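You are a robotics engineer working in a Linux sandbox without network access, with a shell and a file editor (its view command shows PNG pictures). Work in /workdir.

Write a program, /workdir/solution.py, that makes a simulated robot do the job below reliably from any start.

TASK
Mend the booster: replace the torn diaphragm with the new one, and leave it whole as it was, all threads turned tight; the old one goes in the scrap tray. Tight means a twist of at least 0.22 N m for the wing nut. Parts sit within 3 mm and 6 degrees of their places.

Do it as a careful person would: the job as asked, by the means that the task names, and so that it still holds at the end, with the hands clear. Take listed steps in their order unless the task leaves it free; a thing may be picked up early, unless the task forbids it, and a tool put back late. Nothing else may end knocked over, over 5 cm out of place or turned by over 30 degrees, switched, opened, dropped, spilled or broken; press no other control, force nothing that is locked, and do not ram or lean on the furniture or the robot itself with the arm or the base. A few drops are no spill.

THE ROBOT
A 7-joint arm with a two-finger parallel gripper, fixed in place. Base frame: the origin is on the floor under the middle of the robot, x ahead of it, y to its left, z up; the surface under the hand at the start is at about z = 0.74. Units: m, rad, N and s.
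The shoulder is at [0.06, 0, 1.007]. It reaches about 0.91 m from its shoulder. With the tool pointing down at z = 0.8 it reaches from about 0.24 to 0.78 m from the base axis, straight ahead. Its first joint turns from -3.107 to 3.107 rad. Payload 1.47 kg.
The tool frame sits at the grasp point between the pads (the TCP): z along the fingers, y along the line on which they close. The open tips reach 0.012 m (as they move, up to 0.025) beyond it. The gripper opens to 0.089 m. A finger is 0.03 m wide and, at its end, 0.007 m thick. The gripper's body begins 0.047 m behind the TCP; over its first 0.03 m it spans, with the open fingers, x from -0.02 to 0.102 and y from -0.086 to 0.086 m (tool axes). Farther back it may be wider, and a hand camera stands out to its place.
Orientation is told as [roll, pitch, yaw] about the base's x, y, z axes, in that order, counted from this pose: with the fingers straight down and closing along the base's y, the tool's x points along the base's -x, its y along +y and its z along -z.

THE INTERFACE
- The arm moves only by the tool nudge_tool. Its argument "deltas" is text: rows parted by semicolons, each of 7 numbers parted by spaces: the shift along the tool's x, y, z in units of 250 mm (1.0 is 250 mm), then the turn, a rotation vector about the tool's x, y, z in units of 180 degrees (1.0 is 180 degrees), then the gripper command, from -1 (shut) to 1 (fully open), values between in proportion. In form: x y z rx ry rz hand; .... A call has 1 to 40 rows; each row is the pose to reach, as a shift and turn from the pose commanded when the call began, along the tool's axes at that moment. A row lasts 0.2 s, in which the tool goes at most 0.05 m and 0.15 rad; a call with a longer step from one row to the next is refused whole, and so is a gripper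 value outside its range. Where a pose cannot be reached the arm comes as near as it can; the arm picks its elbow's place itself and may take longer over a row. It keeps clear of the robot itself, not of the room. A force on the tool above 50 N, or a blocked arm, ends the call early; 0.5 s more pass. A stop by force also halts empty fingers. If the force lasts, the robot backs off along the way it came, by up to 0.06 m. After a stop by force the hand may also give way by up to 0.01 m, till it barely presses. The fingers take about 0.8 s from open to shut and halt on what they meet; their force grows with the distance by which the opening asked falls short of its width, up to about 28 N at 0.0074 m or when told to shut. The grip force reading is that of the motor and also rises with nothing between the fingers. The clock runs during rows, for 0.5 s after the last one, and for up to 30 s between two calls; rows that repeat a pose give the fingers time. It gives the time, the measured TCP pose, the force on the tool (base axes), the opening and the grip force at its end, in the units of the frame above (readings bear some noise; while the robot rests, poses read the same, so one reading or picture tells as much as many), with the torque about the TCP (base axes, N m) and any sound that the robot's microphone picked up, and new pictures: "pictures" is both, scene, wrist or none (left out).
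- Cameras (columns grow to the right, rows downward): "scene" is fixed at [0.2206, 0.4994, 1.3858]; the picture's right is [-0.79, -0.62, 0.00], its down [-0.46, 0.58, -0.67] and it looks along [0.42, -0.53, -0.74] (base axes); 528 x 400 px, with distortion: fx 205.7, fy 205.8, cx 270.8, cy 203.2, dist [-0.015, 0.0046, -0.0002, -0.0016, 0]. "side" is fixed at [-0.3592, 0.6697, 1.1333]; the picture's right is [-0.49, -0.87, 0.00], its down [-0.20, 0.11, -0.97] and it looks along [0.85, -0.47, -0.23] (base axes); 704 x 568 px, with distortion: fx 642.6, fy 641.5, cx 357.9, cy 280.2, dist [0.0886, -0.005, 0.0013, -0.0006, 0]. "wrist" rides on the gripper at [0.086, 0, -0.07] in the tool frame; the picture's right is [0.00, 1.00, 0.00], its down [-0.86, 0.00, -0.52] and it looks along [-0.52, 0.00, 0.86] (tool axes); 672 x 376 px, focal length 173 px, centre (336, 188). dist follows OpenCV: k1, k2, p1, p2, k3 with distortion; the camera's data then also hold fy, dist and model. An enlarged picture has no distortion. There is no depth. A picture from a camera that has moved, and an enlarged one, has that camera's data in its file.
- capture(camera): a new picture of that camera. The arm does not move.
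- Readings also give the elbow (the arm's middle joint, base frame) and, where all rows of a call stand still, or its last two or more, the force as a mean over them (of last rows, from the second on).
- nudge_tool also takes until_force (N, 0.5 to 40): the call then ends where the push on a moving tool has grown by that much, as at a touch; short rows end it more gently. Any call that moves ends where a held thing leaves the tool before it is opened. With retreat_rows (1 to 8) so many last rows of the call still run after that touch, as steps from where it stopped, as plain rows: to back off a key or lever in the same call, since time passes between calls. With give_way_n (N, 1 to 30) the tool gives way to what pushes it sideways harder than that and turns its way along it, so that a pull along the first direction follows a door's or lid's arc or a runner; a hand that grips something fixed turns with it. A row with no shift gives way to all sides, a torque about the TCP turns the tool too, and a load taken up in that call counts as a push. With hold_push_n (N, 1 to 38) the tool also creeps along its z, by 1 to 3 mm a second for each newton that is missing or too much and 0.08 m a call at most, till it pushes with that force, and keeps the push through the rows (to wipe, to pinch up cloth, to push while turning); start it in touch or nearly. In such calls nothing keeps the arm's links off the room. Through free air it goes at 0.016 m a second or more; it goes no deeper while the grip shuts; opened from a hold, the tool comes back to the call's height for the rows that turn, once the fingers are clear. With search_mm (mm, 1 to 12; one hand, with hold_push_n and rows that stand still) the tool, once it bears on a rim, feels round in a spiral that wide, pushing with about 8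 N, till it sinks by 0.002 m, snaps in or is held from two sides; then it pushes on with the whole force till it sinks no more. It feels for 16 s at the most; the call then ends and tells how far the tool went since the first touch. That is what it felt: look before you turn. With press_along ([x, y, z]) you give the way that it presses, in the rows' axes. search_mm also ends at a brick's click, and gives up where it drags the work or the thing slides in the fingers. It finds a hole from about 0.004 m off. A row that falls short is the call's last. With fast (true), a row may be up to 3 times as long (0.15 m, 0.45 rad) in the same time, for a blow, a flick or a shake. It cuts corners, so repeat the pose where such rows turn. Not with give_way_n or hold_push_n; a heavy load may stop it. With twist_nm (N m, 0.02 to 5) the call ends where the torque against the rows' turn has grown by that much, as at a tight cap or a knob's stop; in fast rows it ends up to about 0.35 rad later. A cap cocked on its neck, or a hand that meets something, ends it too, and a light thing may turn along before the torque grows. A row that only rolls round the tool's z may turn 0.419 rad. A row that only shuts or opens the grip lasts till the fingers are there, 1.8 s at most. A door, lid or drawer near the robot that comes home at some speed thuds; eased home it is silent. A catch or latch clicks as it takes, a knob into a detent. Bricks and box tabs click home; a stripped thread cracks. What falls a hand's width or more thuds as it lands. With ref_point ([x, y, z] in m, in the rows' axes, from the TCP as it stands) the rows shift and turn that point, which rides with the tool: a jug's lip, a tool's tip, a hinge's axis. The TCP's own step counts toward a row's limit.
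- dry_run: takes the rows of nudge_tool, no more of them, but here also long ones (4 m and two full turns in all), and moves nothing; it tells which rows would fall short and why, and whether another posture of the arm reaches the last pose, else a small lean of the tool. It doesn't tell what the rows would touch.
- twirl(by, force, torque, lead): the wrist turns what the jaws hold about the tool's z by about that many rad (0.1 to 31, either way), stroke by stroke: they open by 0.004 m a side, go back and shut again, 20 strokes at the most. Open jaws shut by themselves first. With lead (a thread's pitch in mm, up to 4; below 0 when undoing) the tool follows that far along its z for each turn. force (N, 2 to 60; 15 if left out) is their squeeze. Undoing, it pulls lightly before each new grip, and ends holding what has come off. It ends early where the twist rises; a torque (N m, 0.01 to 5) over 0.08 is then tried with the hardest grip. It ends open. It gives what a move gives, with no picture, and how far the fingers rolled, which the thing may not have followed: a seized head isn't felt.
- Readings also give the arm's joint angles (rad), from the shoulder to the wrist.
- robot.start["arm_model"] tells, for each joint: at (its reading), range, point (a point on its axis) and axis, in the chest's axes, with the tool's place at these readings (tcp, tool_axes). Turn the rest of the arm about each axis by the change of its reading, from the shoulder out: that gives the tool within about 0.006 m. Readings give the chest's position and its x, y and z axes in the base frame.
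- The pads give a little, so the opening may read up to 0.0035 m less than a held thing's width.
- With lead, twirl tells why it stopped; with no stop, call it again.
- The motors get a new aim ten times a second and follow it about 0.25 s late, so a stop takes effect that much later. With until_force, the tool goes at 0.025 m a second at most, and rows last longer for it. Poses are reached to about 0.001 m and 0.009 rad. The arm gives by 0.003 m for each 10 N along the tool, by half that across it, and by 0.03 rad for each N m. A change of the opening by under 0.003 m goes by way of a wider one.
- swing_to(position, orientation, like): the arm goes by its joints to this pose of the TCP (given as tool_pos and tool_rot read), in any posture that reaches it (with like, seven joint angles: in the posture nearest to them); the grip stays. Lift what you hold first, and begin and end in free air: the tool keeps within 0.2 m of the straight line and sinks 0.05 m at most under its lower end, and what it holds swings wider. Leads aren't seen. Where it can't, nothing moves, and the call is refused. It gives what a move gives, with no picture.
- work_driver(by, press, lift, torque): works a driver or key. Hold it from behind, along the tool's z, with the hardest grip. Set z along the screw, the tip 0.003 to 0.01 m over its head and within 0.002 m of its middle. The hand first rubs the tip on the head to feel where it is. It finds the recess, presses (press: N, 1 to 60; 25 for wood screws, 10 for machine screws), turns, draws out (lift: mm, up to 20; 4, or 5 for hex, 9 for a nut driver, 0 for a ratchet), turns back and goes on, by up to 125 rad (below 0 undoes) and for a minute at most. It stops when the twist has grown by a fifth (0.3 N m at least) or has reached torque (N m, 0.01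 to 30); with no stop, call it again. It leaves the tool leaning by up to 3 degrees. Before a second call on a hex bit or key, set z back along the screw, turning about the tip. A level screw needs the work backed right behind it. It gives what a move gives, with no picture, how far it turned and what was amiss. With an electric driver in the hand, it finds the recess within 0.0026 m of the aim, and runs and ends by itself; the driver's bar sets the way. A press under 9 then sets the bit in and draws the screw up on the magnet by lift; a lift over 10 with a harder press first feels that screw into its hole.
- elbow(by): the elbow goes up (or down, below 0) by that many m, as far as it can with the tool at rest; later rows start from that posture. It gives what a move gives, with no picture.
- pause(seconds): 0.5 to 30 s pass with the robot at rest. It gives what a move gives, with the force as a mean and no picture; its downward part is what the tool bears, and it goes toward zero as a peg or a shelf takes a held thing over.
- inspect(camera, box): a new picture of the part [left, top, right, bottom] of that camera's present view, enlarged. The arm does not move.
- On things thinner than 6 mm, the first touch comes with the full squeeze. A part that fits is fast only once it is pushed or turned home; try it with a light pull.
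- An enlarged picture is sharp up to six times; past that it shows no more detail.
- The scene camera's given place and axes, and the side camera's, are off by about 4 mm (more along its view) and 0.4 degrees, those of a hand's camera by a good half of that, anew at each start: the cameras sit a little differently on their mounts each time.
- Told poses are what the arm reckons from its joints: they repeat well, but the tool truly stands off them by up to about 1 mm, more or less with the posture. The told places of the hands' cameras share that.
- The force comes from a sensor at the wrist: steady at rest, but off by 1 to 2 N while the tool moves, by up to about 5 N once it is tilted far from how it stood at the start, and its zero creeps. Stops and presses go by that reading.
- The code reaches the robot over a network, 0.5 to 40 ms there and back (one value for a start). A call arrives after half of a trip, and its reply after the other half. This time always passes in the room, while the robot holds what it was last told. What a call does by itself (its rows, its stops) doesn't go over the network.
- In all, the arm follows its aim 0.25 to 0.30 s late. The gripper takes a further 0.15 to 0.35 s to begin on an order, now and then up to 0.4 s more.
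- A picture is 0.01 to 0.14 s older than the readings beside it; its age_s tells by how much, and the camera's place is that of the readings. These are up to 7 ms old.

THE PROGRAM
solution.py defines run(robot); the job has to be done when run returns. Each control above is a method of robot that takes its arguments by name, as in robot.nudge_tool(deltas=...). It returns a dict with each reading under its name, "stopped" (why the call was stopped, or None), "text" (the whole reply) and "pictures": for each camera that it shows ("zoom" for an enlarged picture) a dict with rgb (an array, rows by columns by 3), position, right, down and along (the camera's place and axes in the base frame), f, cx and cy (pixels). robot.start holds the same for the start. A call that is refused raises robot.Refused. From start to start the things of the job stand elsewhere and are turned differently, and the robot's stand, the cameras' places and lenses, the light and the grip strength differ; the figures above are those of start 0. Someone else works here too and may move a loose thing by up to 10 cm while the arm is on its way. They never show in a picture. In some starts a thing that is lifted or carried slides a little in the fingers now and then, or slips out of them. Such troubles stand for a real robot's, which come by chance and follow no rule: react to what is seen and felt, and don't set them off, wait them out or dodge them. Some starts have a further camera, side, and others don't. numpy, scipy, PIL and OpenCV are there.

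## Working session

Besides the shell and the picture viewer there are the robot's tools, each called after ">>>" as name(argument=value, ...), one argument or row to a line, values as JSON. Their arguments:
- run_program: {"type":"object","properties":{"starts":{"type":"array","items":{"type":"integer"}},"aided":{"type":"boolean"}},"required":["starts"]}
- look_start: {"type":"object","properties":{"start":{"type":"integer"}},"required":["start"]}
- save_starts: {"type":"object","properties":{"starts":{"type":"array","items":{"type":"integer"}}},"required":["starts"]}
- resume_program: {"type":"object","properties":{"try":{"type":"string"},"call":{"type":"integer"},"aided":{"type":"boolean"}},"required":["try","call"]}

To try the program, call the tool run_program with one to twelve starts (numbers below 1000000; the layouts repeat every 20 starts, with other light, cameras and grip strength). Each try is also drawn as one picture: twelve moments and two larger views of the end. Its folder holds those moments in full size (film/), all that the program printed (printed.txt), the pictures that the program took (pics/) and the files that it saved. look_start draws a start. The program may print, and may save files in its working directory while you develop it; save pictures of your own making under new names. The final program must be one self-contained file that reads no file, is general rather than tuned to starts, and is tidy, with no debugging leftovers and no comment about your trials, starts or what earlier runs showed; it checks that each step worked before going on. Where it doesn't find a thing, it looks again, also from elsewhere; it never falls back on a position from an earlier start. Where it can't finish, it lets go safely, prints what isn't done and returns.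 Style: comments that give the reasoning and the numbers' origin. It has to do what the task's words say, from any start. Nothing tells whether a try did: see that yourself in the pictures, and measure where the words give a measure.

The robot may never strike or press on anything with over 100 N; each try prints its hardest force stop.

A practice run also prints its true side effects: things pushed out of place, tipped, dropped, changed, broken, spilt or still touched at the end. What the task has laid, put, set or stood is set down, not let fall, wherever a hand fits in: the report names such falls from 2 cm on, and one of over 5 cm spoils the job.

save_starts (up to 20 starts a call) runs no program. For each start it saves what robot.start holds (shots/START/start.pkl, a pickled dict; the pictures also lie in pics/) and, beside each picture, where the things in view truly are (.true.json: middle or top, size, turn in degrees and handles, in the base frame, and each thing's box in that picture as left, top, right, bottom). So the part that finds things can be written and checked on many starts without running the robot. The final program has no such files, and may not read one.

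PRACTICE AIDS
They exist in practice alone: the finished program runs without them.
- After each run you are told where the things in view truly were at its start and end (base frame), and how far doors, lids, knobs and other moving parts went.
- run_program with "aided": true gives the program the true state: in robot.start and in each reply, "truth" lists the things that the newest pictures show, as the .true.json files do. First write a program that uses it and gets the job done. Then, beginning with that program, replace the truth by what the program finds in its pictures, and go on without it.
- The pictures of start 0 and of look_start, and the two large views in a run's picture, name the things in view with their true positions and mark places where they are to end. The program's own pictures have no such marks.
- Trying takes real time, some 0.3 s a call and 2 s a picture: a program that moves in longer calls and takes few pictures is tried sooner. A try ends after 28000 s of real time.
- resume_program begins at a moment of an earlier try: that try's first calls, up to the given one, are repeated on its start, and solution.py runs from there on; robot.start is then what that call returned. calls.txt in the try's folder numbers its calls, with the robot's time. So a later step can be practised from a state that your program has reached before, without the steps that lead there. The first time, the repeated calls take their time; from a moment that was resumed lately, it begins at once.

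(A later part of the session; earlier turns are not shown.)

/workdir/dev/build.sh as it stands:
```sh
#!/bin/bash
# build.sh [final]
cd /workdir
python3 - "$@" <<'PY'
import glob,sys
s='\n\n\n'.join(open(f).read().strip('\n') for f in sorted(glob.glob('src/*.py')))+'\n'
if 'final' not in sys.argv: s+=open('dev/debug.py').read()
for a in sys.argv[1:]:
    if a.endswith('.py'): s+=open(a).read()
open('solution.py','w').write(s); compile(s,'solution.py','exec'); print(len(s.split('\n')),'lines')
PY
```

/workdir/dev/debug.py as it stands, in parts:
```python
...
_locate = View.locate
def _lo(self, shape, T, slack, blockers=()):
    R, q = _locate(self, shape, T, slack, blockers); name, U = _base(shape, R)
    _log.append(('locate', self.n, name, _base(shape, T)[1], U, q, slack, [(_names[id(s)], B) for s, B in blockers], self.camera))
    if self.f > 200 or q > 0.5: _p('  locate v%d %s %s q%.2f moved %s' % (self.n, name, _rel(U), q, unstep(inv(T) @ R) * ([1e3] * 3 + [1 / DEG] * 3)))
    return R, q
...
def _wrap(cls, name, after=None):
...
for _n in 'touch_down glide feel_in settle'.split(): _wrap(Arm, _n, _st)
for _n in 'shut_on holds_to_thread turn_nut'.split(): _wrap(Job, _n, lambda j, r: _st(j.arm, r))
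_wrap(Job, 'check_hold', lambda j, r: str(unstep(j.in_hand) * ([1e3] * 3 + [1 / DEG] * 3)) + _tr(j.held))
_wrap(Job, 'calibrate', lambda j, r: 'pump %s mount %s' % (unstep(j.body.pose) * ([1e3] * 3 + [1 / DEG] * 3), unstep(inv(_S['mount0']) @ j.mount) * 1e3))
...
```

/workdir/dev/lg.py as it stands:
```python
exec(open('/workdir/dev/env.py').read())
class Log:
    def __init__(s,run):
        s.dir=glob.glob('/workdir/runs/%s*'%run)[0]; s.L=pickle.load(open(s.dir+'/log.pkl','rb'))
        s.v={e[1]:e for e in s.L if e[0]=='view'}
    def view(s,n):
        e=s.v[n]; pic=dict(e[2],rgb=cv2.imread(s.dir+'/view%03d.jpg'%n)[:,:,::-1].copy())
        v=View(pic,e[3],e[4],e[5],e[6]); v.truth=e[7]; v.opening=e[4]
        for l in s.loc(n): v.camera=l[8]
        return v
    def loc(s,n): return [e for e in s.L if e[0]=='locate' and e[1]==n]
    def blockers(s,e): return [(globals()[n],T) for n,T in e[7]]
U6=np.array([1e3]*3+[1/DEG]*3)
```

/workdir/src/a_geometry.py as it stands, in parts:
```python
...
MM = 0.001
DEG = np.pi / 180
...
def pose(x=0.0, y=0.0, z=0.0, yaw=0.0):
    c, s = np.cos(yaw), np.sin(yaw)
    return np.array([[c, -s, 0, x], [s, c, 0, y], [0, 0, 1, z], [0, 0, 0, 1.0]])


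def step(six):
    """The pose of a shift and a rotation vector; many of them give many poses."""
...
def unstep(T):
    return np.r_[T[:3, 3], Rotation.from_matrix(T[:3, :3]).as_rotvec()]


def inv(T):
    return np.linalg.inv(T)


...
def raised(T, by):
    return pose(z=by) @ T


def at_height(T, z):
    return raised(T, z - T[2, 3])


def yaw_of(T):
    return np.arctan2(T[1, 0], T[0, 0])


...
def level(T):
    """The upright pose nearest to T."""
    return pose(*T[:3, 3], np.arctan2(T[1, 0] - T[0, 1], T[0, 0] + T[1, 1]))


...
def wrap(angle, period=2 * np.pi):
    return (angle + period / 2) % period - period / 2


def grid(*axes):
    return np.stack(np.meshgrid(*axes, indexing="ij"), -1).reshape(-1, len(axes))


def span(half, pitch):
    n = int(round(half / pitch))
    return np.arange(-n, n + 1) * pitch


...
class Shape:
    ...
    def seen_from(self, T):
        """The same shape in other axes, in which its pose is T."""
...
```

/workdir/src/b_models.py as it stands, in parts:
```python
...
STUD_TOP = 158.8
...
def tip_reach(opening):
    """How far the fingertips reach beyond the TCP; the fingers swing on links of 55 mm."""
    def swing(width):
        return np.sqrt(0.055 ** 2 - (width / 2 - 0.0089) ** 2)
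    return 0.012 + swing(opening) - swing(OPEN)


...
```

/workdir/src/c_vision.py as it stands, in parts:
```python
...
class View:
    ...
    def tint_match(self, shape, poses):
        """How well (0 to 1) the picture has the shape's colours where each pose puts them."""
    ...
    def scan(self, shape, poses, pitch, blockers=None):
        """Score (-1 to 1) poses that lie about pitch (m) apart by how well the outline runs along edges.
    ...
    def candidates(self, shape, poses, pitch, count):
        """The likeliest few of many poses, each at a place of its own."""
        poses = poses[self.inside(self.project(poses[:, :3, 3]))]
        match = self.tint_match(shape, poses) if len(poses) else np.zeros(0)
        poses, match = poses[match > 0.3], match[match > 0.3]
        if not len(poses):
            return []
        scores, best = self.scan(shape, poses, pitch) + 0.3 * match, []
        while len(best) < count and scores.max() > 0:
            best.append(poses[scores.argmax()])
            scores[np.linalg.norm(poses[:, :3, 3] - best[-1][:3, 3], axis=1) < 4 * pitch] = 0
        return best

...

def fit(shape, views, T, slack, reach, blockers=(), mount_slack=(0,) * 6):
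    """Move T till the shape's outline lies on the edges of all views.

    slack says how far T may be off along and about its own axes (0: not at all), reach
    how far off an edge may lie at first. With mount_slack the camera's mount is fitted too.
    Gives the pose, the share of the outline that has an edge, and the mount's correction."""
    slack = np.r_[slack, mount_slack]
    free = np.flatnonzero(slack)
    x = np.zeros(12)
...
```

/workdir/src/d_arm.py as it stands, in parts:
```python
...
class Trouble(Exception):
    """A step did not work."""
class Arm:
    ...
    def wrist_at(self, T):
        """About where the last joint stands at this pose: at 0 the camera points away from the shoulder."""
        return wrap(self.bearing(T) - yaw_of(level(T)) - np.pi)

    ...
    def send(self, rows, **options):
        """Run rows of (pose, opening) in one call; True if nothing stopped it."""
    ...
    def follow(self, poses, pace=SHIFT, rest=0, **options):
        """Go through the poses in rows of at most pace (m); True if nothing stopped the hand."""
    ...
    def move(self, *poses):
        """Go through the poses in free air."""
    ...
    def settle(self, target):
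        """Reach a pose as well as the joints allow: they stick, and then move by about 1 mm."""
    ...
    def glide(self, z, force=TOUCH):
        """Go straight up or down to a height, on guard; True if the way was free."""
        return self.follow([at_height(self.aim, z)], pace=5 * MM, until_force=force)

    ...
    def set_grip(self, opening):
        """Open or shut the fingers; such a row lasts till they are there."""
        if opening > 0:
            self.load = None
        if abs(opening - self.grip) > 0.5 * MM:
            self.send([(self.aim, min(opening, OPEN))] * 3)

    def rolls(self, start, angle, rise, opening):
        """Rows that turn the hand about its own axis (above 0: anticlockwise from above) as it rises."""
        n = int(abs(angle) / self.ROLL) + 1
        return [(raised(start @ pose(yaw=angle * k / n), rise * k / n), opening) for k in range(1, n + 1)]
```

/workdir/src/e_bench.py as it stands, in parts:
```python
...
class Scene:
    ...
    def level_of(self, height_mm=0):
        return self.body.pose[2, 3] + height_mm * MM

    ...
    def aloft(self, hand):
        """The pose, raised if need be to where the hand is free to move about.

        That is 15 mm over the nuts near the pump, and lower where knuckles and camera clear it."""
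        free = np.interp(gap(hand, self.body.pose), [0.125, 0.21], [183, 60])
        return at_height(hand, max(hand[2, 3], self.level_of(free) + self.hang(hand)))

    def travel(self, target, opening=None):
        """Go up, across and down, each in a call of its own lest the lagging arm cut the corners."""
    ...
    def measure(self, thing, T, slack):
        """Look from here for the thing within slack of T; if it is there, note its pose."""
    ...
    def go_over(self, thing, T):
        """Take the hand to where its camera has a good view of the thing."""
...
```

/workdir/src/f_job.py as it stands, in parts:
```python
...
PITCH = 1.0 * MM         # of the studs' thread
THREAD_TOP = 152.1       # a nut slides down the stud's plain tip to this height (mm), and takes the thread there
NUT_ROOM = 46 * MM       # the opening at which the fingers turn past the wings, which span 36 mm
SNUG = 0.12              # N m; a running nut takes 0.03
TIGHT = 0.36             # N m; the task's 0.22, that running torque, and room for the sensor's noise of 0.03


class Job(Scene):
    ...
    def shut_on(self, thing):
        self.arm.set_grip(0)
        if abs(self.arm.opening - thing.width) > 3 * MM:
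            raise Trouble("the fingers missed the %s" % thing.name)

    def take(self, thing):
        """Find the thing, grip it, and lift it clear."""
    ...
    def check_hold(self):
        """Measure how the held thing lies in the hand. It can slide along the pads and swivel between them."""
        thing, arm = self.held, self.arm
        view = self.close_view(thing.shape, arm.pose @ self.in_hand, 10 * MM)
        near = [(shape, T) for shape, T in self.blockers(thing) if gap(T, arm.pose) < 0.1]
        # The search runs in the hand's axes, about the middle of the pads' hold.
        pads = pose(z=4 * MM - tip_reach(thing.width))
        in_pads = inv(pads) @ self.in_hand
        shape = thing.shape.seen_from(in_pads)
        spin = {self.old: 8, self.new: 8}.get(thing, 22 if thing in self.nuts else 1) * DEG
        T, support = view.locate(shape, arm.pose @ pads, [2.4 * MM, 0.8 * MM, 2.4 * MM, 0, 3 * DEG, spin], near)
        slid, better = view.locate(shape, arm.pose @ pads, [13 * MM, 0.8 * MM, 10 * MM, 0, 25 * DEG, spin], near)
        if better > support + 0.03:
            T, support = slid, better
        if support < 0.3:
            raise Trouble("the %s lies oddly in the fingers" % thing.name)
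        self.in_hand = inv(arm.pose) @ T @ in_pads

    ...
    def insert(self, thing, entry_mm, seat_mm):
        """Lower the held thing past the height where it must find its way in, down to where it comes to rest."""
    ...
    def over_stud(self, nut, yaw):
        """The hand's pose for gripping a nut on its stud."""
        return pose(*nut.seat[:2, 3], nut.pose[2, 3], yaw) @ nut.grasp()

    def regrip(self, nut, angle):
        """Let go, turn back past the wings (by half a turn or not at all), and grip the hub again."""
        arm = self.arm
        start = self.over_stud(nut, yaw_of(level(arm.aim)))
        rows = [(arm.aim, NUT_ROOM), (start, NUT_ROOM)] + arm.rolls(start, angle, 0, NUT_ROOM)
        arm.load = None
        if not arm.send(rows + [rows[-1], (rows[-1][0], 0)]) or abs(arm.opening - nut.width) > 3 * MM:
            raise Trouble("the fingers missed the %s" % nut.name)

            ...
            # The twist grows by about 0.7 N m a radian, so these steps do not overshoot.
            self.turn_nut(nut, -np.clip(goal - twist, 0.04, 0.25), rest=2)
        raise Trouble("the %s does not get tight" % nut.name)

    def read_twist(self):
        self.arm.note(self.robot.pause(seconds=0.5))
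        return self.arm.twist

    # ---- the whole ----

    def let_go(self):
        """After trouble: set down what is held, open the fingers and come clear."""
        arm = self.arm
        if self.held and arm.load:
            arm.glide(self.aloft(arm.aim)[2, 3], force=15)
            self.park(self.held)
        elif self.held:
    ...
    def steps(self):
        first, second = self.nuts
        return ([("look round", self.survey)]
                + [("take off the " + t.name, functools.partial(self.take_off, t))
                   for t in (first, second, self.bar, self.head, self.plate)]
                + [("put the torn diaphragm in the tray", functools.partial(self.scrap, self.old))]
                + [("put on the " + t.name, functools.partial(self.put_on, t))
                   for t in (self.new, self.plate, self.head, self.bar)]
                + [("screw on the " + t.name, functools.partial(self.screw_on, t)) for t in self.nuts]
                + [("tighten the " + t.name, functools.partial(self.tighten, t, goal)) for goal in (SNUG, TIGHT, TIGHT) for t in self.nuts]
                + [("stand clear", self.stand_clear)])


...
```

View /workdir/v/a.png

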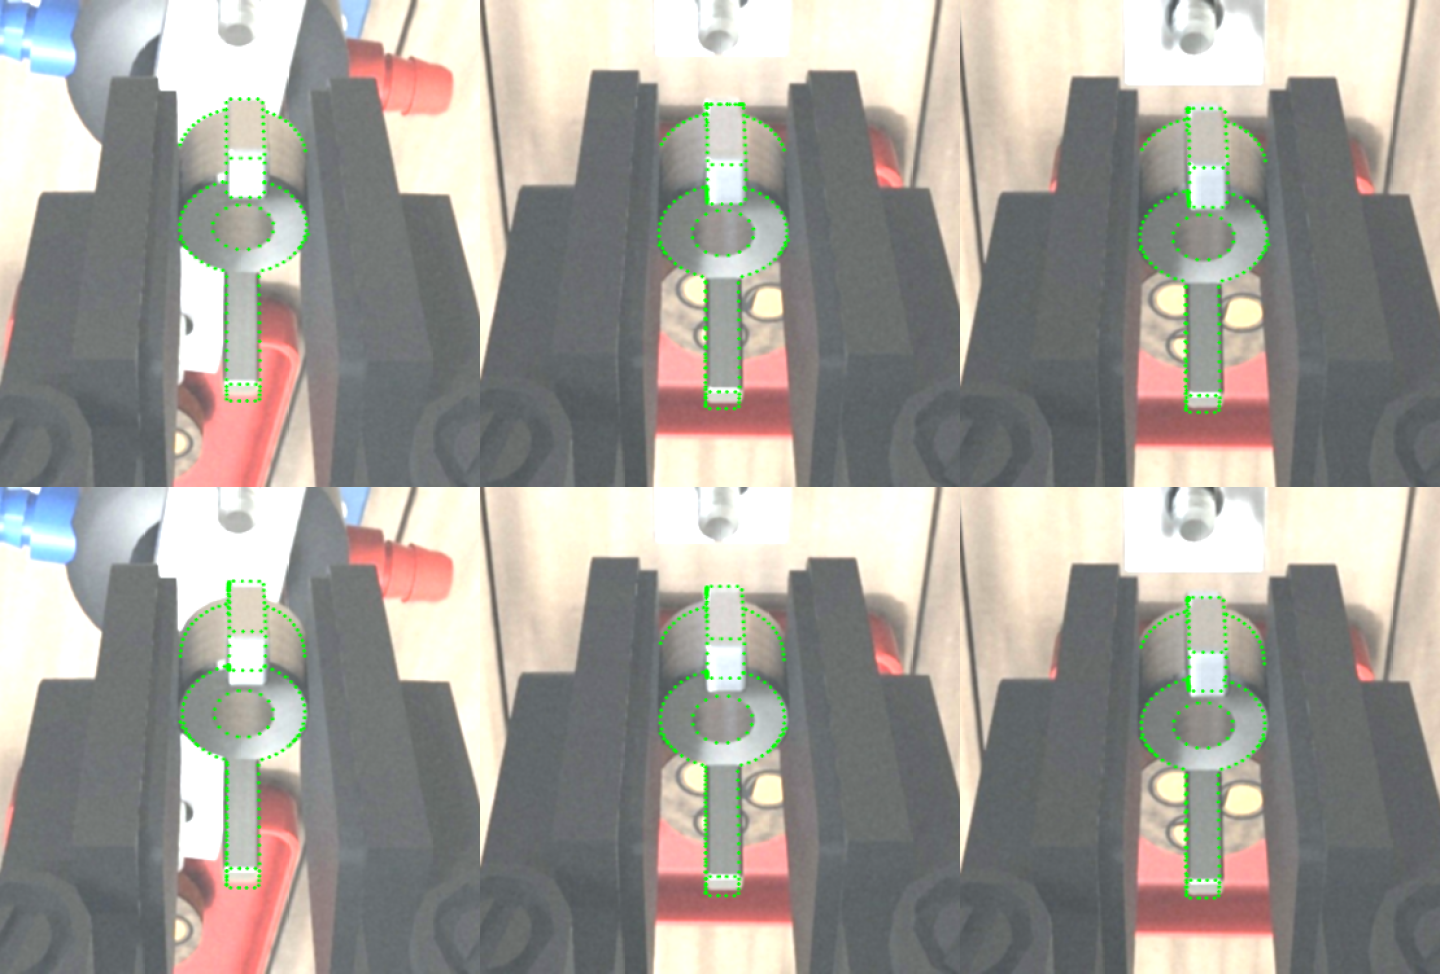

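```bash
cd /workdir; python3 - <<'E'
p='/workdir/src/c_vision.py'; s=open(p).read()
a=s.index("        scores, best = self.scan(shape, poses, pitch) + 0.3 * match, []"); b=s.index("def fit(shape")
s=s[:a]+'''        return peaks(poses, self.scan(shape, poses, pitch) + 0.3 * match, count, 4 * pitch)

    def locate(self, shape, T, slack, blockers=(), tries=4):
        """The shape's pose within slack of T (along and about its own axes), and how well (0 to 1) it fits."""
        slack = np.array(slack, float)
        lever = np.r_[1, 1, 1, [0.6 * shape.radius] * 3]
        left, guesses = slack * lever, [T]
        for pitch in np.array([3.2, 1.6, 0.8]) * MM:
            if left.max() > 2.5 * pitch or pitch < MM:
                steps = step(grid(*(span(half, pitch) for half in left)) / lever)
                poses = np.concatenate([guess @ steps for guess in guesses])
                scores = self.scan(shape, poses, pitch, blockers) + 0.2 * self.tint_match(shape, poses)
                guesses = peaks(poses, scores + 1, tries, 2.5 * pitch, lever[3])
                left = np.minimum(left, 1.5 * pitch)

        def refined(guess):
            U, support, _ = fit(shape, [self], guess, np.minimum(slack, 2 * MM / lever), 1.2 * MM, blockers)
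            return U, support * min(1.0, 0.3 + 2 * self.tint_match(shape, U[None])[0])

        # The coarse score is blunt along the line of sight, so the fine fit has the last word.
        expected, found = refined(T), max(map(refined, guesses), key=lambda result: result[1], default=(T, 0))
        return found if found[1] > expected[1] + 0.02 else expected


def peaks(poses, scores, count, apart, lever=0.0):
    """The best-scoring few poses that lie well apart; a turn counts as its arc at the lever's end."""
    best, scores = [], scores.copy()
    while len(best) < count and scores.max() > 0:
        best.append(poses[scores.argmax()])
        change = (poses - best[-1])[:, :3] * [0.7 * lever, 0.7 * lever, 0.7 * lever, 1]
        scores[np.linalg.norm(change, axis=(1, 2)) < apart] = 0
    return best


'''+s[b:]
open(p,'w').write(s)

p='/workdir/dev/debug.py'; s=open(p).read()
s=s.replace("def _lo(self, shape, T, slack, blockers=()):\n    R, q = _locate(self, shape, T, slack, blockers)","def _lo(self, shape, T, slack, blockers=(), **k):\n    R, q = _locate(self, shape, T, slack, blockers, **k)")
s=s.replace("for _n in 'shut_on holds_to_thread turn_nut'","for _n in 'shut_on holds_to_thread turn_nut'")
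open(p,'w').write(s)

p='/workdir/src/f_job.py'; s=open(p).read()
s=s.replace('''SNUG = 0.12              # N m; a running nut takes 0.03
TIGHT = 0.36             # N m; the task's 0.22, that running torque, and room for the sensor's noise of 0.03
''','''TIGHT = 0.33             # N m: the task's 0.22, 0.03 that even a running nut takes, and twice the readings' scatter
''')
a=s.index("        T, support = view.locate(shape, arm.pose @ pads, [2.4"); b=s.index("        if support < 0.3:")
s=s[:a]+'''        T, support = view.locate(shape, arm.pose @ pads, [13 * MM, 0.8 * MM, 10 * MM, 0, 25 * DEG, spin], near, tries=8)
'''+s[b:]
a=s.index("    def regrip(self"); b=s.index("    # ---- the whole ----")
s=s[:a]+'''    def regrip(self, nut, way):
        """Let go, turn back past the wings to make room for a stroke that way (1: undoing), and grip the hub again."""
        arm = self.arm
        start = self.over_stud(nut, yaw_of(level(arm.aim)))
        rows = [(arm.aim, NUT_ROOM), (start, NUT_ROOM)]
        if way * arm.wrist_at(arm.aim) < -0.8:
            rows += arm.rolls(start, -way * np.pi, 0, NUT_ROOM)
        arm.load = None
        if not arm.send(rows + [rows[-1], (rows[-1][0], 0)]) or abs(arm.opening - nut.width) > 3 * MM:
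            raise Trouble("the fingers missed the %s" % nut.name)

    def turn_nut(self, nut, angle, rest=0, **options):
        """Turn the gripped nut (above 0: undoing) and follow its thread."""
        arm, before = self.arm, self.arm.aim
        rise = max(angle / (2 * np.pi) * PITCH, min(nut.seat[2, 3] - nut.pose[2, 3], 0))
        rows = arm.rolls(before, angle, rise, 0)
        arm.send(rows + rows[-1:] * rest, **options)
        turned = angle / 2 + wrap(yaw_of(inv(before) @ arm.aim) - angle / 2)
        nut.pose = raised(nut.pose @ pose(yaw=turned), rise * turned / angle)

    def stroke(self, nut, way, most=np.pi, **options):
        """Turn the nut that way till the wrist stands a quarter turn from its middle."""
        room = np.pi / 2 + way * self.arm.wrist_at(self.arm.aim)
        self.turn_nut(nut, way * np.clip(room, 0.01, most), **options)

    def holds_to_thread(self):
        """Pull lightly. The arm gives by 1 mm for 2 N, so a nut on its thread stays, and a free one comes along."""
        arm = self.arm
        start, z, force = arm.aim, arm.pose[2, 3], arm.force[2]
        arm.follow([raised(start, 4 * MM)], rest=2)
        holds = arm.pose[2, 3] < z + 2 * MM and arm.force[2] < force - 2.5
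        arm.follow([start])
        return holds

    def unscrew(self, nut):
        """Undo the gripped nut in half turns till it comes free."""
        for _ in range(24):
            self.stroke(nut, 1)
            nut.pose = at_height(nut.pose, min(nut.pose[2, 3], self.level_of(THREAD_TOP)))
            if nut.pose[2, 3] > self.level_of(THREAD_TOP - 0.6) and not self.holds_to_thread():
                nut.pose = pose(*nut.pose[:3, 3], yaw_of(self.arm.aim))
                return
            self.regrip(nut, 1)
        raise Trouble("the %s does not come off" % nut.name)

    def screw_on(self, nut):
        """Set the nut on its stud and run it down to the bar by counted turns.

        The bar rests on the head's boss alone, so a nut that went on till it met resistance would tip it."""
        arm = self.arm
        self.take(nut)
        self.insert(nut, STUD_TOP, THREAD_TOP)
        # The first half turn is made about the stud, leaning on it, however the nut lies in the fingers.
        axis, start = pose(*nut.seat[:2, 3]), raised(arm.aim, -1.5 * MM)
        arm.follow([axis @ pose(yaw=-k * np.pi / 23, z=-k * PITCH / 46) @ inv(axis) @ start for k in range(24)])
        nut.pose = pose(*nut.seat[:2, 3], self.level_of(THREAD_TOP) - PITCH / 2, yaw_of(level(arm.pose @ self.in_hand)))
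        self.held, threaded = None, False
        for strokes in range(20):
            self.regrip(nut, -1)
            self.stroke(nut, -1, twist_nm=TIGHT)
            threaded = threaded or self.holds_to_thread()
            if not threaded and strokes == 2:
                raise Trouble("the %s did not take the thread" % nut.name)
            if not threaded:
                nut.pose = at_height(nut.pose, self.level_of(THREAD_TOP))
            if nut.pose[2, 3] < nut.seat[2, 3] + PITCH / 2:
                arm.set_grip(NUT_ROOM)
                arm.move(self.aloft(arm.aim))
                return
        raise Trouble("the %s binds before it is down" % nut.name)

    def tighten(self, nut):
        """Turn the nut in small steps till it bears the twist with the hand at rest."""
        arm = self.arm
        self.go_over(nut, nut.pose)
        if not self.measure(nut, nut.pose, [1.6 * MM, 1.6 * MM, 1.6 * MM, 0, 0, 45 * DEG]):
            raise Trouble("the %s is not on its stud" % nut.name)
        hands = [self.over_stud(nut, yaw_of(nut.pose) + turn) for turn in (0, np.pi)]
        hand = min(hands, key=lambda T: abs(arm.wrist_at(T) + 0.6))
        self.travel(self.aloft(hand), NUT_ROOM)
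        arm.settle(raised(hand, 26 * MM))
        if not arm.glide(hand[2, 3]):
            raise Trouble("the fingers met something beside the %s" % nut.name)
        zero = self.mean_twist()
        self.shut_on(nut)
        # The hub slips between the pads by 0.3 rad before the wings bear on them.
        self.turn_nut(nut, -0.2)
        for _ in range(120):
            # The twist grows by about 0.5 N m a radian, so these steps do not overshoot.
            self.turn_nut(nut, -0.08, rest=2)
            if arm.twist - zero > TIGHT - 0.05 and self.mean_twist() - zero > TIGHT:
                arm.set_grip(NUT_ROOM)
                arm.move(self.aloft(arm.aim))
                return
            if arm.wrist_at(arm.aim) > arm.WRIST_ROOM - 0.2:
                self.regrip(nut, -1)
        raise Trouble("the %s does not get tight" % nut.name)

    def mean_twist(self):
        """The mean of four readings; single ones scatter by 0.07 N m while the wings bear on the pads."""
        return np.mean([self.arm.twist] + [self.robot.pause(seconds=0.5)["wrist_torque"][2] for _ in range(3)])

'''+s[b:]
s=s.replace('''[("tighten the " + t.name, functools.partial(self.tighten, t, goal)) for goal in (SNUG, TIGHT, TIGHT) for t in self.nuts]''','''[("tighten the " + t.name, functools.partial(self.tighten, t)) for t in (first, second, first)]''')
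open(p,'w').write(s)
p='/workdir/dev/debug.py'; s=open(p).read()
s=s.replace("_wrap(Job, 'check_hold'","_wrap(Job, 'mean_twist', lambda j, r: '')\n_wrap(Job, 'check_hold'")
open(p,'w').write(s)
E
cat > dev/t2.py <<'E'
exec(open('/workdir/dev/lg.py').read())
# in-hand search from wrong priors
rng=np.random.default_rng(0)
W={'NUT':(14.4,22),'BAR':(20,1),'HEAD':(28,1),'PLATE':(52,1),'NEW_DIAPHRAGM':(52,8),'OLD_DIAPHRAGM':(52,8)}
for run,n in [('011',46),('011',48),('010',10),('010',17),('010',43),('010',21),('010',40),('010',25),('010',37),('010',29),('010',33)]:
    g=Log(run); v=g.view(n); e=g.loc(n)[0]; name=e[2]; S=globals()[name]; w,spin=W[name]; bl=g.blockers(e)
    pads=pose(z=4*MM-tip_reach(w*MM))
    def go(T0):
        ip=inv(pads)@inv(v.hand)@T0
        T,q=v.locate(S.seen_from(ip),v.hand@pads,[13*MM,.8*MM,10*MM,0,25*DEG,spin*DEG],bl,tries=8); return T@ip,q
    t=time.time(); R,q=go(e[3]); print(run,n,name,unstep(inv(v.hand)@R)*U6,'%.2f'%q,'%.1fs'%(time.time()-t))
    out=[]
    for k in range(6):
        d=np.array([rng.uniform(-6,6)*MM,0,rng.uniform(0,6)*MM,0,rng.uniform(-12,12)*DEG*(k%2),0])
        T,q2=go(v.hand@pads@step(d)@inv(v.hand@pads)@R); m=unstep(inv(R)@T)*U6; out.append('(%.1f %.1f %.1f q%.2f)'%(m[0],m[2],m[4],q2))
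    print('     ',*out)
E
OMP_NUM_THREADS=1 python3 dev/t2.py
```

```text
011 46 NUT [ -0.2326  -0.041  -27.3571   0.2868   0.3876   0.5498] 0.80 1.1s
      (-0.1 0.1 0.0 q0.80) (1.0 -1.3 0.3 q0.80) (-0.2 0.2 0.1 q0.80) (-0.4 0.4 -0.0 q0.79) (-0.2 0.2 0.1 q0.80) (-0.1 0.2 0.0 q0.80)
011 48 NUT [  0.3294  -0.1109 -25.9849   0.1144   0.1588   0.1961] 0.83 1.1s
      (-0.6 0.6 -0.0 q0.83) (-0.3 0.3 0.0 q0.83) (0.1 -0.1 -0.1 q0.84) (0.1 -0.1 -0.0 q0.84) (0.4 -0.3 -0.2 q0.83) (0.8 -1.1 0.5 q0.82)
010 10 NUT [  2.301   -0.1421 -27.9839  -0.0954  -0.6413 -17.1841] 0.79 0.8s
      (-1.1 1.1 0.3 q0.81) (-1.8 2.0 0.2 q0.79) (-0.7 0.7 0.2 q0.81) (-1.6 1.8 0.4 q0.80) (-0.9 1.0 0.2 q0.81) (-1.8 2.0 0.4 q0.80)
010 17 BAR [  0.1158  -0.1025 -28.2822  -0.0008  -0.5077   0.0545] 0.83 0.4s
      (-0.2 0.2 0.1 q0.82) (0.0 -0.0 -0.0 q0.83) (-0.1 0.2 0.1 q0.82) (-1.1 1.5 1.0 q0.82) (0.1 -0.1 -0.1 q0.82) (0.0 -0.0 -0.0 q0.83)
010 43 BAR [ -0.4194  -0.1677 -25.5203   0.2286   0.2689   0.3842] 0.83 0.5s
      (0.3 -0.4 -0.3 q0.84) (0.1 -0.2 -0.1 q0.84) (0.3 -0.3 -0.3 q0.84) (0.1 -0.1 -0.1 q0.83) (0.3 -0.3 -0.2 q0.84) (0.4 -0.5 -0.4 q0.84)
010 21 HEAD [ -0.2257  -0.0468 -48.4643   0.1718  -0.2568  -0.0644] 0.71 0.6s
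      (0.1 0.0 -0.1 q0.71) (0.0 -0.0 -0.0 q0.71) (0.0 -0.1 -0.0 q0.71) (0.0 -0.1 -0.0 q0.71) (0.0 -0.1 -0.0 q0.71) (0.0 0.0 -0.1 q0.71)
010 40 HEAD [  0.2221  -0.1362 -49.0647  -0.0001  -0.5021  -0.0559] 0.74 0.8s
      (0.0 -0.0 0.0 q0.74) (0.0 -0.1 0.0 q0.74) (0.0 -0.0 -0.0 q0.74) (0.0 -0.0 -0.0 q0.74) (-0.0 0.1 -0.1 q0.74) (0.1 -0.0 -0.3 q0.74)
010 25 PLATE [  0.0088  -0.1412 -23.5773   0.2292  -0.0425   0.0817] 0.80 0.6s
      (-0.1 0.1 0.1 q0.80) (-0.1 0.1 0.0 q0.80) (-0.1 0.1 0.1 q0.80) (-0.1 0.1 0.0 q0.80) (-0.1 0.1 0.1 q0.80) (-0.0 0.0 0.0 q0.80)
010 37 PLATE [ -1.0306  -0.1591 -23.2916  -0.0001   0.0216   0.0592] 0.81 0.8s
      (0.0 -0.0 -0.0 q0.81) (-0.0 0.0 0.0 q0.81) (0.0 -0.0 -0.0 q0.81) (0.0 -0.0 -0.0 q0.81) (0.0 -0.0 -0.0 q0.81) (0.0 -0.0 -0.0 q0.81)
010 29 OLD_DIAPHRAGM [  0.2174  -0.0898 -30.604    0.1136  -1.7156   0.0097] 0.77 0.9s
      (0.0 -0.0 -0.0 q0.77) (-0.1 0.1 0.0 q0.77) (-0.0 0.1 0.0 q0.77) (-0.1 0.1 0.1 q0.77) (-0.1 0.1 0.0 q0.77) (-0.0 0.0 0.0 q0.77)
010 33 NEW_DIAPHRAGM [  0.4389  -0.2045 -29.9582  -0.1136  -1.5711  -0.1326] 0.81 1.0s
      (-0.1 0.1 0.0 q0.82) (-0.1 0.1 0.0 q0.81) (-0.1 0.1 0.1 q0.81) (0.0 0.0 -0.0 q0.81) (-0.0 0.0 0.0 q0.81) (-0.2 0.2 0.1 q0.81)
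```

```bash
cd /workdir; dev/build.sh
```

```text
1431 lines
```

>>> run_program(
  starts=[1,3,10,13],
  aided=true,
)

```text
start 1: the program ran to its end; ended at 951 s after 502 calls; force stops 0; side effects: none; picture: runs/013_start1/film.png
truly, at the start (base frame, m): diaphragm middle [0.472, 0.302, 0.749], turned -118.0 degrees; valve plate middle [0.435, 0.435, 0.837], turned -45.0 degrees; pump head middle [0.435, 0.435, 0.86], turned -45.0 degrees; clamp bar middle [0.435, 0.435, 0.881], turned -45.0 degrees; wing nut middle [0.409, 0.46, 0.897], turned -45.0 degrees; wing nut middle [0.46, 0.41, 0.897], turned -45.0 degrees; torn diaphragm middle [0.435, 0.435, 0.821], turned -45.0 degrees; scrap top [0.612, 0.272, 0.744], turned -45.0 degrees; scrap tray middle [0.612, 0.272, 0.752], turned -45.0 degrees
truly, at the end (base frame, m): diaphragm middle [0.435, 0.435, 0.821], turned 75.0 degrees; valve plate middle [0.435, 0.436, 0.837], turned -45.0 degrees; pump head middle [0.435, 0.435, 0.86], turned -45.0 degrees; clamp bar middle [0.435, 0.436, 0.881], turned -45.0 degrees; wing nut middle [0.409, 0.46, 0.897], turned 55.0 degrees; wing nut middle [0.46, 0.41, 0.897], turned 91.0 degrees; torn diaphragm middle [0.613, 0.271, 0.753], turned 180.0 degrees; scrap top [0.612, 0.272, 0.744], turned -45.0 degrees; scrap tray middle [0.612, 0.272, 0.752], turned -45.0 degrees
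0.2 173.5 y-16.9 t0.2) F[ 0.5  0.2 -0.4] Tz0.20 w14.3 j7 -1.24
 892.8 c455   turn_nut second wing nut -0.0800 ->  (35.3 0.2 173.5 y-21.5 t0.3) F[ 0.4  0.4 -0.2] Tz0.09 w14.3 j7 -1.16
 893.9 c456   turn_nut second wing nut -0.0800 ->  (35.4 0.3 173.5 y-26.2 t0.3) F[ 0.4  0.3 -0.3] Tz0.17 w14.3 j7 -1.09
 895.0 c457   turn_nut second wing nut -0.0800 ->  (35.4 0.3 173.5 y-30.5 t0.2) F[ 0.4  0.2 -0.1] Tz0.21 w14.3 j7 -1.01
 896.2 c458   turn_nut second wing nut -0.0800 ->  (35.4 0.4 173.5 y-35.2 t0.1) F[ 0.3 -0.1 -0.2] Tz0.25 w14.3 j7 -0.93
 897.3 c459   turn_nut second wing nut -0.0800 ->  (35.4 0.4 173.5 y-39.6 t0.2) F[ 0.3  0.1 -0.2] Tz0.34 w14.3 j7 -0.86
 900.3 c462   mean_twist  -> 0.1875 
 901.5 c463   turn_nut second wing nut -0.0800 ->  (35.4 0.4 173.5 y-44.3 t0.3) F[ 0.2  0.1 -0.2] Tz0.36 w14.3 j7 -0.78
 904.5 c466   mean_twist  -> 0.21000000000000002 
 905.6 c467   turn_nut second wing nut -0.0800 ->  (35.5 0.4 173.5 y-48.7 t0.3) F[ 0.4 -0.1 -0. ] Tz0.42 w14.3 j7 -0.70
 908.6 c470   mean_twist  -> 0.2875 
 909.8 c471   turn_nut second wing nut -0.0800 ->  (35.5 0.4 173.5 y-53.3 t0.2) F[ 0.3 -0.   0.1] Tz0.24 w14.3 j7 -0.63
 910.9 c472   turn_nut second wing nut -0.0800 ->  (35.5 0.4 173.5 y-58.0 t0.3) F[ 0.6 -0.1  0.2] Tz0.46 w14.9 j7 -0.55
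 913.9 c475   mean_twist  -> 0.29000000000000004 
 915.0 c476   turn_nut second wing nut -0.0800 ->  (35.5 0.4 173.4 y-62.5 t0.3) F[ 0.5 -0.   0. ] Tz0.46 w14.9 j7 -0.47
 918.0 c479   mean_twist  -> 0.335 
 920.7 c481 == step 15
 920.7 c481 tighten first wing nut
 923.8 c483     locate v53 NUT (-35.5 -0.3 145.5 y-78.8 t0.0) q0.83 moved [ 0.25  0.36 -0.52  0.    0.   19.67]
 930.0 c487   settle (-36.0 0.0 198.9 y-78.8 t0.0) ->  (-36.4 -1.1 198.5 y-78.5 t0.1) F[ 0.   0.4 -0.2] Tz-0.03 w45.6 j7 -0.07
 931.8 c488   glide 0.9125 -> True (-36.4 -0.7 173.8 y-79.2 t0.1) F[ 0.3  0.4 -0.4] Tz-0.02 w45.6 j7 -0.06
 934.8 c491   mean_twist  -> -0.0275 
 936.5 c492   shut_on first wing nut ->  (-36.2 -0.6 174.2 y-79.2 t0.0) F[ 0.5  0.3 -0.3] Tz-0.02 w14.9 j7 -0.06
 937.2 c493   turn_nut first wing nut -0.2000 ->  (-36.3 -0.6 174.2 y-90.3 t0.0) F[ 0.2  0.2 -0.4] Tz0.00 w14.9 j7 0.13
 938.4 c494   turn_nut first wing nut -0.0800 ->  (-36.3 -0.6 174.1 y-95.0 t0.0) F[ 0.5  0.5 -0.3] Tz-0.11 w14.3 j7 0.21
 939.5 c495   turn_nut first wing nut -0.0800 ->  (-36.3 -0.4 174.1 y-98.6 t0.0) F[1.  0.3 0.1] Tz0.46 w14.9 j7 0.27
 942.5 c498   mean_twist  -> 0.375 
 945.2 c500 == step 16
 945.2 c500 stand_clear 
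The booster is mended.
cpu 36

start 3: the program ran to its end; ended at 969 s after 494 calls; force stops 0; side effects: none; picture: runs/013_start3/film.png
truly, at the start (base frame, m): diaphragm middle [0.43, -0.089, 0.749], turned 148.0 degrees; valve plate middle [0.565, -0.1, 0.837], turned -90.0 degrees; pump head middle [0.565, -0.1, 0.86], turned -90.0 degrees; clamp bar middle [0.565, -0.1, 0.881], turned -90.0 degrees; wing nut middle [0.565, -0.064, 0.897], turned -90.0 degrees; wing nut middle [0.565, -0.136, 0.897], turned -90.0 degrees; torn diaphragm middle [0.565, -0.1, 0.821], turned -90.0 degrees; scrap top [0.575, -0.34, 0.744], turned -90.0 degrees; scrap tray middle [0.575, -0.34, 0.752], turned -90.0 degrees
truly, at the end (base frame, m): diaphragm middle [0.565, -0.101, 0.821], turned 149.0 degrees; valve plate middle [0.566, -0.1, 0.837], turned -90.0 degrees; pump head middle [0.566, -0.1, 0.86], turned -90.0 degrees; clamp bar middle [0.565, -0.1, 0.881], turned -90.0 degrees; wing nut middle [0.565, -0.064, 0.897], turned 5.0 degrees; wing nut middle [0.565, -0.136, 0.897], turned 18.0 degrees; torn diaphragm middle [0.575, -0.338, 0.753], turned -45.0 degrees; scrap top [0.575, -0.34, 0.744], turned -90.0 degrees; scrap tray middle [0.575, -0.34, 0.752], turned -90.0 degrees
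nut -0.0800 ->  (35.6 -0.0 173.5 y-54.0 t0.1) F[-3.4  0.4  1.5] Tz0.25 w14.4 j7 -0.94
 902.2 c441   turn_nut second wing nut -0.0800 ->  (35.6 -0.0 173.5 y-58.6 t0.2) F[-3.6 -0.1  1.2] Tz0.20 w14.4 j7 -0.86
 903.4 c442   turn_nut second wing nut -0.0800 ->  (35.6 -0.0 173.5 y-63.1 t0.3) F[-3.5  0.3  1.2] Tz0.40 w14.4 j7 -0.78
 906.4 c445   mean_twist  -> 0.23500000000000001 
 907.6 c446   turn_nut second wing nut -0.0800 ->  (35.6 -0.0 173.5 y-67.7 t0.2) F[-3.7  1.   1.5] Tz0.30 w14.4 j7 -0.70
 910.7 c449   mean_twist  -> 0.245 
 911.9 c450   turn_nut second wing nut -0.0800 ->  (35.5 -0.0 173.5 y-72.3 t0.3) F[-1.1 -0.2  0.7] Tz0.35 w14.4 j7 -0.62
 914.9 c453   mean_twist  -> 0.26749999999999996 
 916.1 c454   turn_nut second wing nut -0.0800 ->  (35.6 0.1 173.5 y-76.8 t0.2) F[-3.5  0.1  1.6] Tz0.30 w14.4 j7 -0.55
 919.2 c457   mean_twist  -> 0.285 
 920.4 c458   turn_nut second wing nut -0.0800 ->  (35.5 0.1 173.5 y-81.2 t0.3) F[-1.2 -0.1  0.8] Tz0.50 w14.7 j7 -0.47
 923.4 c461   mean_twist  -> 0.3 
 924.6 c462   turn_nut second wing nut -0.0800 ->  (35.5 0.1 173.5 y-85.7 t0.3) F[-0.3 -0.   1.2] Tz0.36 w14.7 j7 -0.39
 927.7 c465   mean_twist  -> 0.295 
 928.9 c466   turn_nut second wing nut -0.0800 ->  (35.5 0.1 173.5 y-90.5 t0.3) F[-0.2 -0.2  1.1] Tz0.43 w14.7 j7 -0.31
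 931.9 c469   mean_twist  -> 0.3975 
 934.7 c471 == step 15
 934.7 c471 tighten first wing nut
 937.9 c473     locate v55 NUT (-36.6 -0.1 145.6 y-79.8 t0.0) q0.80 moved [-0.05  0.09 -0.49  0.    0.   19.74]
 945.3 c476   settle (-36.0 0.0 199.1 y-79.8 t0.0) ->  (-36.4 -0.2 199.2 y-79.5 t0.3) F[-0.2  0.3  0.5] Tz0.03 w45.4 j7 -0.34
 947.1 c477   glide 0.9132 -> True (-36.0 0.2 173.2 y-79.4 t0.3) F[0.6 0.2 0.3] Tz0.02 w45.4 j7 -0.36
 950.2 c480   mean_twist  -> 0.0125 
 951.9 c481   shut_on first wing nut ->  (-36.3 -0.0 173.2 y-79.4 t0.3) F[0.2 0.8 0.5] Tz0.02 w14.7 j7 -0.35
 952.9 c482   turn_nut first wing nut -0.2000 ->  (-36.1 0.1 173.2 y-91.3 t0.2) F[0.4 0.5 0.5] Tz0.05 w14.7 j7 -0.15
 954.1 c483   turn_nut first wing nut -0.0800 ->  (-36.1 -0.0 173.2 y-95.6 t0.2) F[0.  0.6 0.4] Tz-0.08 w14.4 j7 -0.08
 955.3 c484   turn_nut first wing nut -0.0800 ->  (-36.1 -0.0 173.2 y-99.4 t0.2) F[ 0.  -0.1  1. ] Tz0.39 w14.4 j7 -0.01
 958.3 c487   mean_twist  -> 0.335 
 959.5 c488   turn_nut first wing nut -0.0800 ->  (-36.2 -0.0 173.2 y-103.9 t0.3) F[ 0.2 -0.4  1.1] Tz0.70 w14.7 j7 0.06
 962.6 c491   mean_twist  -> 0.55 
 965.5 c493 == step 16
 965.5 c493 stand_clear 
The booster is mended.
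cpu 35

start 10: the program ran to its end; ended at 961 s after 486 calls; force stops 0; side effects: none; picture: runs/013_start10/film.png
truly, at the start (base frame, m): diaphragm middle [0.471, 0.557, 0.749], turned 54.0 degrees; valve plate middle [0.541, 0.4, 0.837], turned -45.0 degrees; pump head middle [0.541, 0.4, 0.86], turned -45.0 degrees; clamp bar middle [0.541, 0.4, 0.881], turned -45.0 degrees; wing nut middle [0.515, 0.425, 0.897], turned -45.0 degrees; wing nut middle [0.566, 0.374, 0.897], turned -45.0 degrees; torn diaphragm middle [0.541, 0.4, 0.821], turned -45.0 degrees; scrap top [0.718, 0.237, 0.744], turned -45.0 degrees
truly, at the end (base frame, m): diaphragm middle [0.541, 0.399, 0.821], turned 75.0 degrees; valve plate middle [0.541, 0.399, 0.837], turned -45.0 degrees; pump head middle [0.541, 0.4, 0.86], turned -45.0 degrees; clamp bar middle [0.54, 0.4, 0.881], turned -45.0 degrees; wing nut middle [0.515, 0.425, 0.897], turned 57.0 degrees; wing nut middle [0.566, 0.374, 0.897], turned 83.0 degrees; torn diaphragm middle [0.718, 0.237, 0.753], turned 165.0 degrees; scrap top [0.718, 0.237, 0.744], turned -45.0 degrees; scrap tray middle [0.718, 0.237, 0.752], turned -45.0 degrees
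0
 901.5 c441   turn_nut second wing nut -0.0800 ->  (36.8 -0.2 173.9 y-25.6 t0.1) F[-0.3 -0.2  0.5] Tz-0.03 w14.4 j7 -1.02
 902.6 c442   turn_nut second wing nut -0.0800 ->  (36.7 -0.1 173.9 y-30.0 t0.2) F[0.2 0.1 0.7] Tz0.16 w14.4 j7 -0.95
 903.8 c443   turn_nut second wing nut -0.0800 ->  (36.6 -0.2 173.9 y-34.3 t0.3) F[-0.2 -0.1  0.8] Tz0.16 w14.4 j7 -0.87
 904.9 c444   turn_nut second wing nut -0.0800 ->  (36.6 -0.1 173.9 y-38.7 t0.4) F[ 0.2 -0.3  0.5] Tz0.12 w14.4 j7 -0.80
 906.1 c445   turn_nut second wing nut -0.0800 ->  (36.6 -0.2 173.9 y-43.5 t0.4) F[0.  0.4 0.6] Tz0.23 w14.4 j7 -0.72
 907.2 c446   turn_nut second wing nut -0.0800 ->  (36.5 -0.2 173.9 y-48.1 t0.4) F[ 0.2 -0.1  0.6] Tz0.17 w14.4 j7 -0.65
 908.4 c447   turn_nut second wing nut -0.0800 ->  (36.5 -0.3 173.9 y-52.7 t0.2) F[0.5 0.2 0.7] Tz0.29 w14.4 j7 -0.57
 911.5 c450   mean_twist  -> 0.2 
 912.6 c451   turn_nut second wing nut -0.0800 ->  (36.3 -0.3 173.9 y-57.1 t0.3) F[0.4 0.1 0.7] Tz0.22 w14.4 j7 -0.50
 913.8 c452   turn_nut second wing nut -0.0800 ->  (36.3 -0.2 173.9 y-61.7 t0.4) F[ 0.5 -0.1  0.8] Tz0.36 w14.4 j7 -0.43
 916.8 c455   mean_twist  -> 0.2625 
 918.0 c456   turn_nut second wing nut -0.0800 ->  (36.2 -0.3 173.9 y-66.1 t0.2) F[ 0.7 -0.4  0.7] Tz0.38 w14.4 j7 -0.35
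 921.0 c459   mean_twist  -> 0.24750000000000003 
 922.2 c460   turn_nut second wing nut -0.0800 ->  (36.1 -0.2 173.9 y-70.6 t0.3) F[ 0.8 -0.3  0.8] Tz0.50 w14.8 j7 -0.28
 925.3 c463   mean_twist  -> 0.3275 
 928.1 c465 == step 15
 928.1 c465 tighten first wing nut
 934.2 c468     locate v56 NUT (-36.7 0.0 145.8 y-76.8 t0.0) q0.83 moved [-0.05 -0.22 -0.21  0.    0.   19.66]
 942.6 c472   settle (-36.0 0.0 199.3 y-76.8 t0.0) ->  (-35.8 -0.2 199.6 y-76.6 t0.2) F[-0.1 -0.2  0.3] Tz-0.01 w46.4 j7 -0.07
 944.3 c473   glide 0.9131 -> True (-35.9 0.2 173.0 y-76.7 t0.2) F[ 0.  -0.3  0.5] Tz-0.01 w46.4 j7 -0.06
 947.4 c476   mean_twist  -> -0.01 
 949.4 c477   shut_on first wing nut ->  (-36.1 0.2 173.3 y-76.6 t0.2) F[-0.3 -0.   0.4] Tz-0.02 w14.8 j7 -0.06
 950.1 c478   turn_nut first wing nut -0.2000 ->  (-36.1 0.3 173.3 y-88.0 t0.1) F[0.1 0.1 0.4] Tz-0.01 w14.8 j7 0.12
 951.2 c479   turn_nut first wing nut -0.0800 ->  (-36.0 0.4 173.2 y-92.7 t0.2) F[-0.1  0.3  0.3] Tz-0.07 w14.4 j7 0.20
 952.4 c480   turn_nut first wing nut -0.0800 ->  (-36.1 0.2 173.2 y-96.6 t0.2) F[ 0.1 -0.5  0.7] Tz0.47 w14.8 j7 0.26
 955.5 c483   mean_twist  -> 0.395 
 958.2 c485 == step 16
 958.2 c485 stand_clear 
The booster is mended.
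cpu 36

start 13: the program ran to its end; ended at 894 s after 438 calls; force stops 0; side effects: none; picture: runs/013_start13/film.png
truly, at the start (base frame, m): diaphragm middle [0.677, -0.102, 0.749], turned -157.0 degrees; valve plate middle [0.665, 0.0, 0.837], turned -90.0 degrees; pump head middle [0.665, 0.0, 0.86], turned -90.0 degrees; clamp bar middle [0.665, 0.0, 0.881], turned -90.0 degrees; wing nut middle [0.665, 0.036, 0.897], turned -90.0 degrees; wing nut middle [0.665, -0.036, 0.897], turned -90.0 degrees; torn diaphragm middle [0.665, 0.0, 0.821], turned -90.0 degrees; scrap top [0.675, -0.24, 0.744], turned -90.0 degrees
truly, at the end (base frame, m): diaphragm middle [0.666, 0.0, 0.821], turned 30.0 degrees; valve plate middle [0.666, 0.0, 0.837], turned -90.0 degrees; pump head middle [0.605, 0.18, 0.756], turned 90.0 degrees; clamp bar middle [0.565, -0.1, 0.745], turned -90.0 degrees; wing nut middle [0.565, 0.06, 0.751], turned 90.0 degrees; wing nut middle [0.665, 0.12, 0.751], turned 90.0 degrees; torn diaphragm middle [0.674, -0.24, 0.753], turned -45.0 degrees; scrap top [0.675, -0.24, 0.744], turned -90.0 degrees; leaflet middle [0.852, 0.073, 0.873], turned -92.0 degrees; scrap tray middle [0.675, -0.24, 0.752], turned -90.0 degrees
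 (0.1 0.8 202.9 y-179.7 t0.2) F[-0.2 -0.1 -0.8] Tz-0.03 w27.9 j7 1.43
 844.5 c413     touch_down 0.8932 -> False (-0.0 0.9 152.8 y-179.7 t0.2) F[-2.4  0.2  4.6] Tz-0.04 w27.9 j7 1.41
 847.8 c414     glide 0.9560 -> True (0.5 0.6 216.7 y-179.7 t0.3) F[ 0.  -0.1 -0.9] Tz-0.03 w27.9 j7 1.43
 847.8 c415         locate v61 HEAD (0.6 0.7 167.3 y0.1 t0.1) q0.78 moved [ 0.01  0.01 -0.01  0.   -0.08  0.01]
 847.8 c415     check_hold  ->  [  0.08  -0.15 -49.38  -0.28  -0.   179.84] truth [0.665, -0.001, 0.924] y-90.0 t0
 851.3 c418     settle (-0.1 -0.2 216.2 y-179.8 t0.2) ->  (-1.2 -0.7 215.8 y179.8 t0.3) F[-0.2 -0.3 -0.8] Tz-0.03 w27.9 j7 1.44
 853.9 c419     touch_down 0.9480 -> False (-0.8 -0.7 203.1 y179.8 t0.3) F[-0.1  0.  -0.8] Tz-0.03 w27.9 j7 1.44
 858.2 c420     touch_down 0.8932 -> False (-0.0 -0.4 152.8 y179.8 t0.3) F[-1.6  0.   4.6] Tz-0.02 w27.9 j7 1.42
 861.6 c421     glide 0.9560 -> True (-0.6 -0.8 216.5 y179.8 t0.3) F[-0.3 -0.1 -1. ] Tz-0.04 w27.9 j7 1.44
 861.6 c422         locate v62 HEAD (-0.6 -0.4 167.1 y-0.3 t0.3) q0.78 moved [-0.02 -0.01  0.02 -0.    0.09 -0.01]
 861.6 c422     check_hold  ->  [  0.01  -0.16 -49.35  -0.14  -0.   179.83] truth [0.664, 0.0, 0.923] y-90.0 t0
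 865.1 c425     settle (-0.1 -0.2 216.2 y-179.8 t0.1) ->  (-0.6 -0.8 216.0 y179.8 t0.3) F[ 0.  -0.3 -0.9] Tz-0.03 w27.9 j7 1.44
 867.6 c426     touch_down 0.9480 -> False (-0.4 -0.4 203.5 y179.8 t0.3) F[-0.4  0.  -0.8] Tz-0.04 w27.9 j7 1.44
 872.0 c427     touch_down 0.8932 -> False (-0.2 0.4 152.9 y179.8 t0.3) F[-1.7  0.   4.6] Tz-0.03 w27.9 j7 1.42
 875.3 c428     glide 0.9560 -> True (-0.8 -0.5 216.2 y179.8 t0.3) F[-0.4 -0.1 -0.9] Tz-0.04 w27.9 j7 1.44
Could not put on the pump head: the pump head did not go in
 875.3 c428 let_go 
 876.7 c429   glide 0.9723 -> True (-0.7 -0.3 233.1 y179.8 t0.4) F[-0.1  0.  -1. ] Tz-0.04 w27.9 j7 1.45
 876.7 c429   park pump head
 883.1 c431     set_down (-180.0 -60.0 0.0 y179.8 t0.0)
 883.1 c432           locate v63 HEAD (-179.9 -59.3 89.1 y179.5 t0.1) q0.77 moved [-0.02  0.01  0.01 -0.   -0.06 -0.01]
 883.1 c432       check_hold  ->  [  0.02  -0.15 -49.34  -0.23  -0.   179.82] truth [0.606, 0.18, 0.845] y89.0 t0
 888.9 c434       touch_down 0.7892 -> True (-180.0 -58.7 49.0 y0.2 t0.1) F[-0.2 -0.4  0.3] Tz-0.04 w27.9 j7 -1.22
Not done: put on the pump head; put on the clamp bar; screw on the first wing nut; screw on the second wing nut; tighten the first wing nut; tighten the second wing nut; tighten the first wing nut; stand clear
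cpu 43
```

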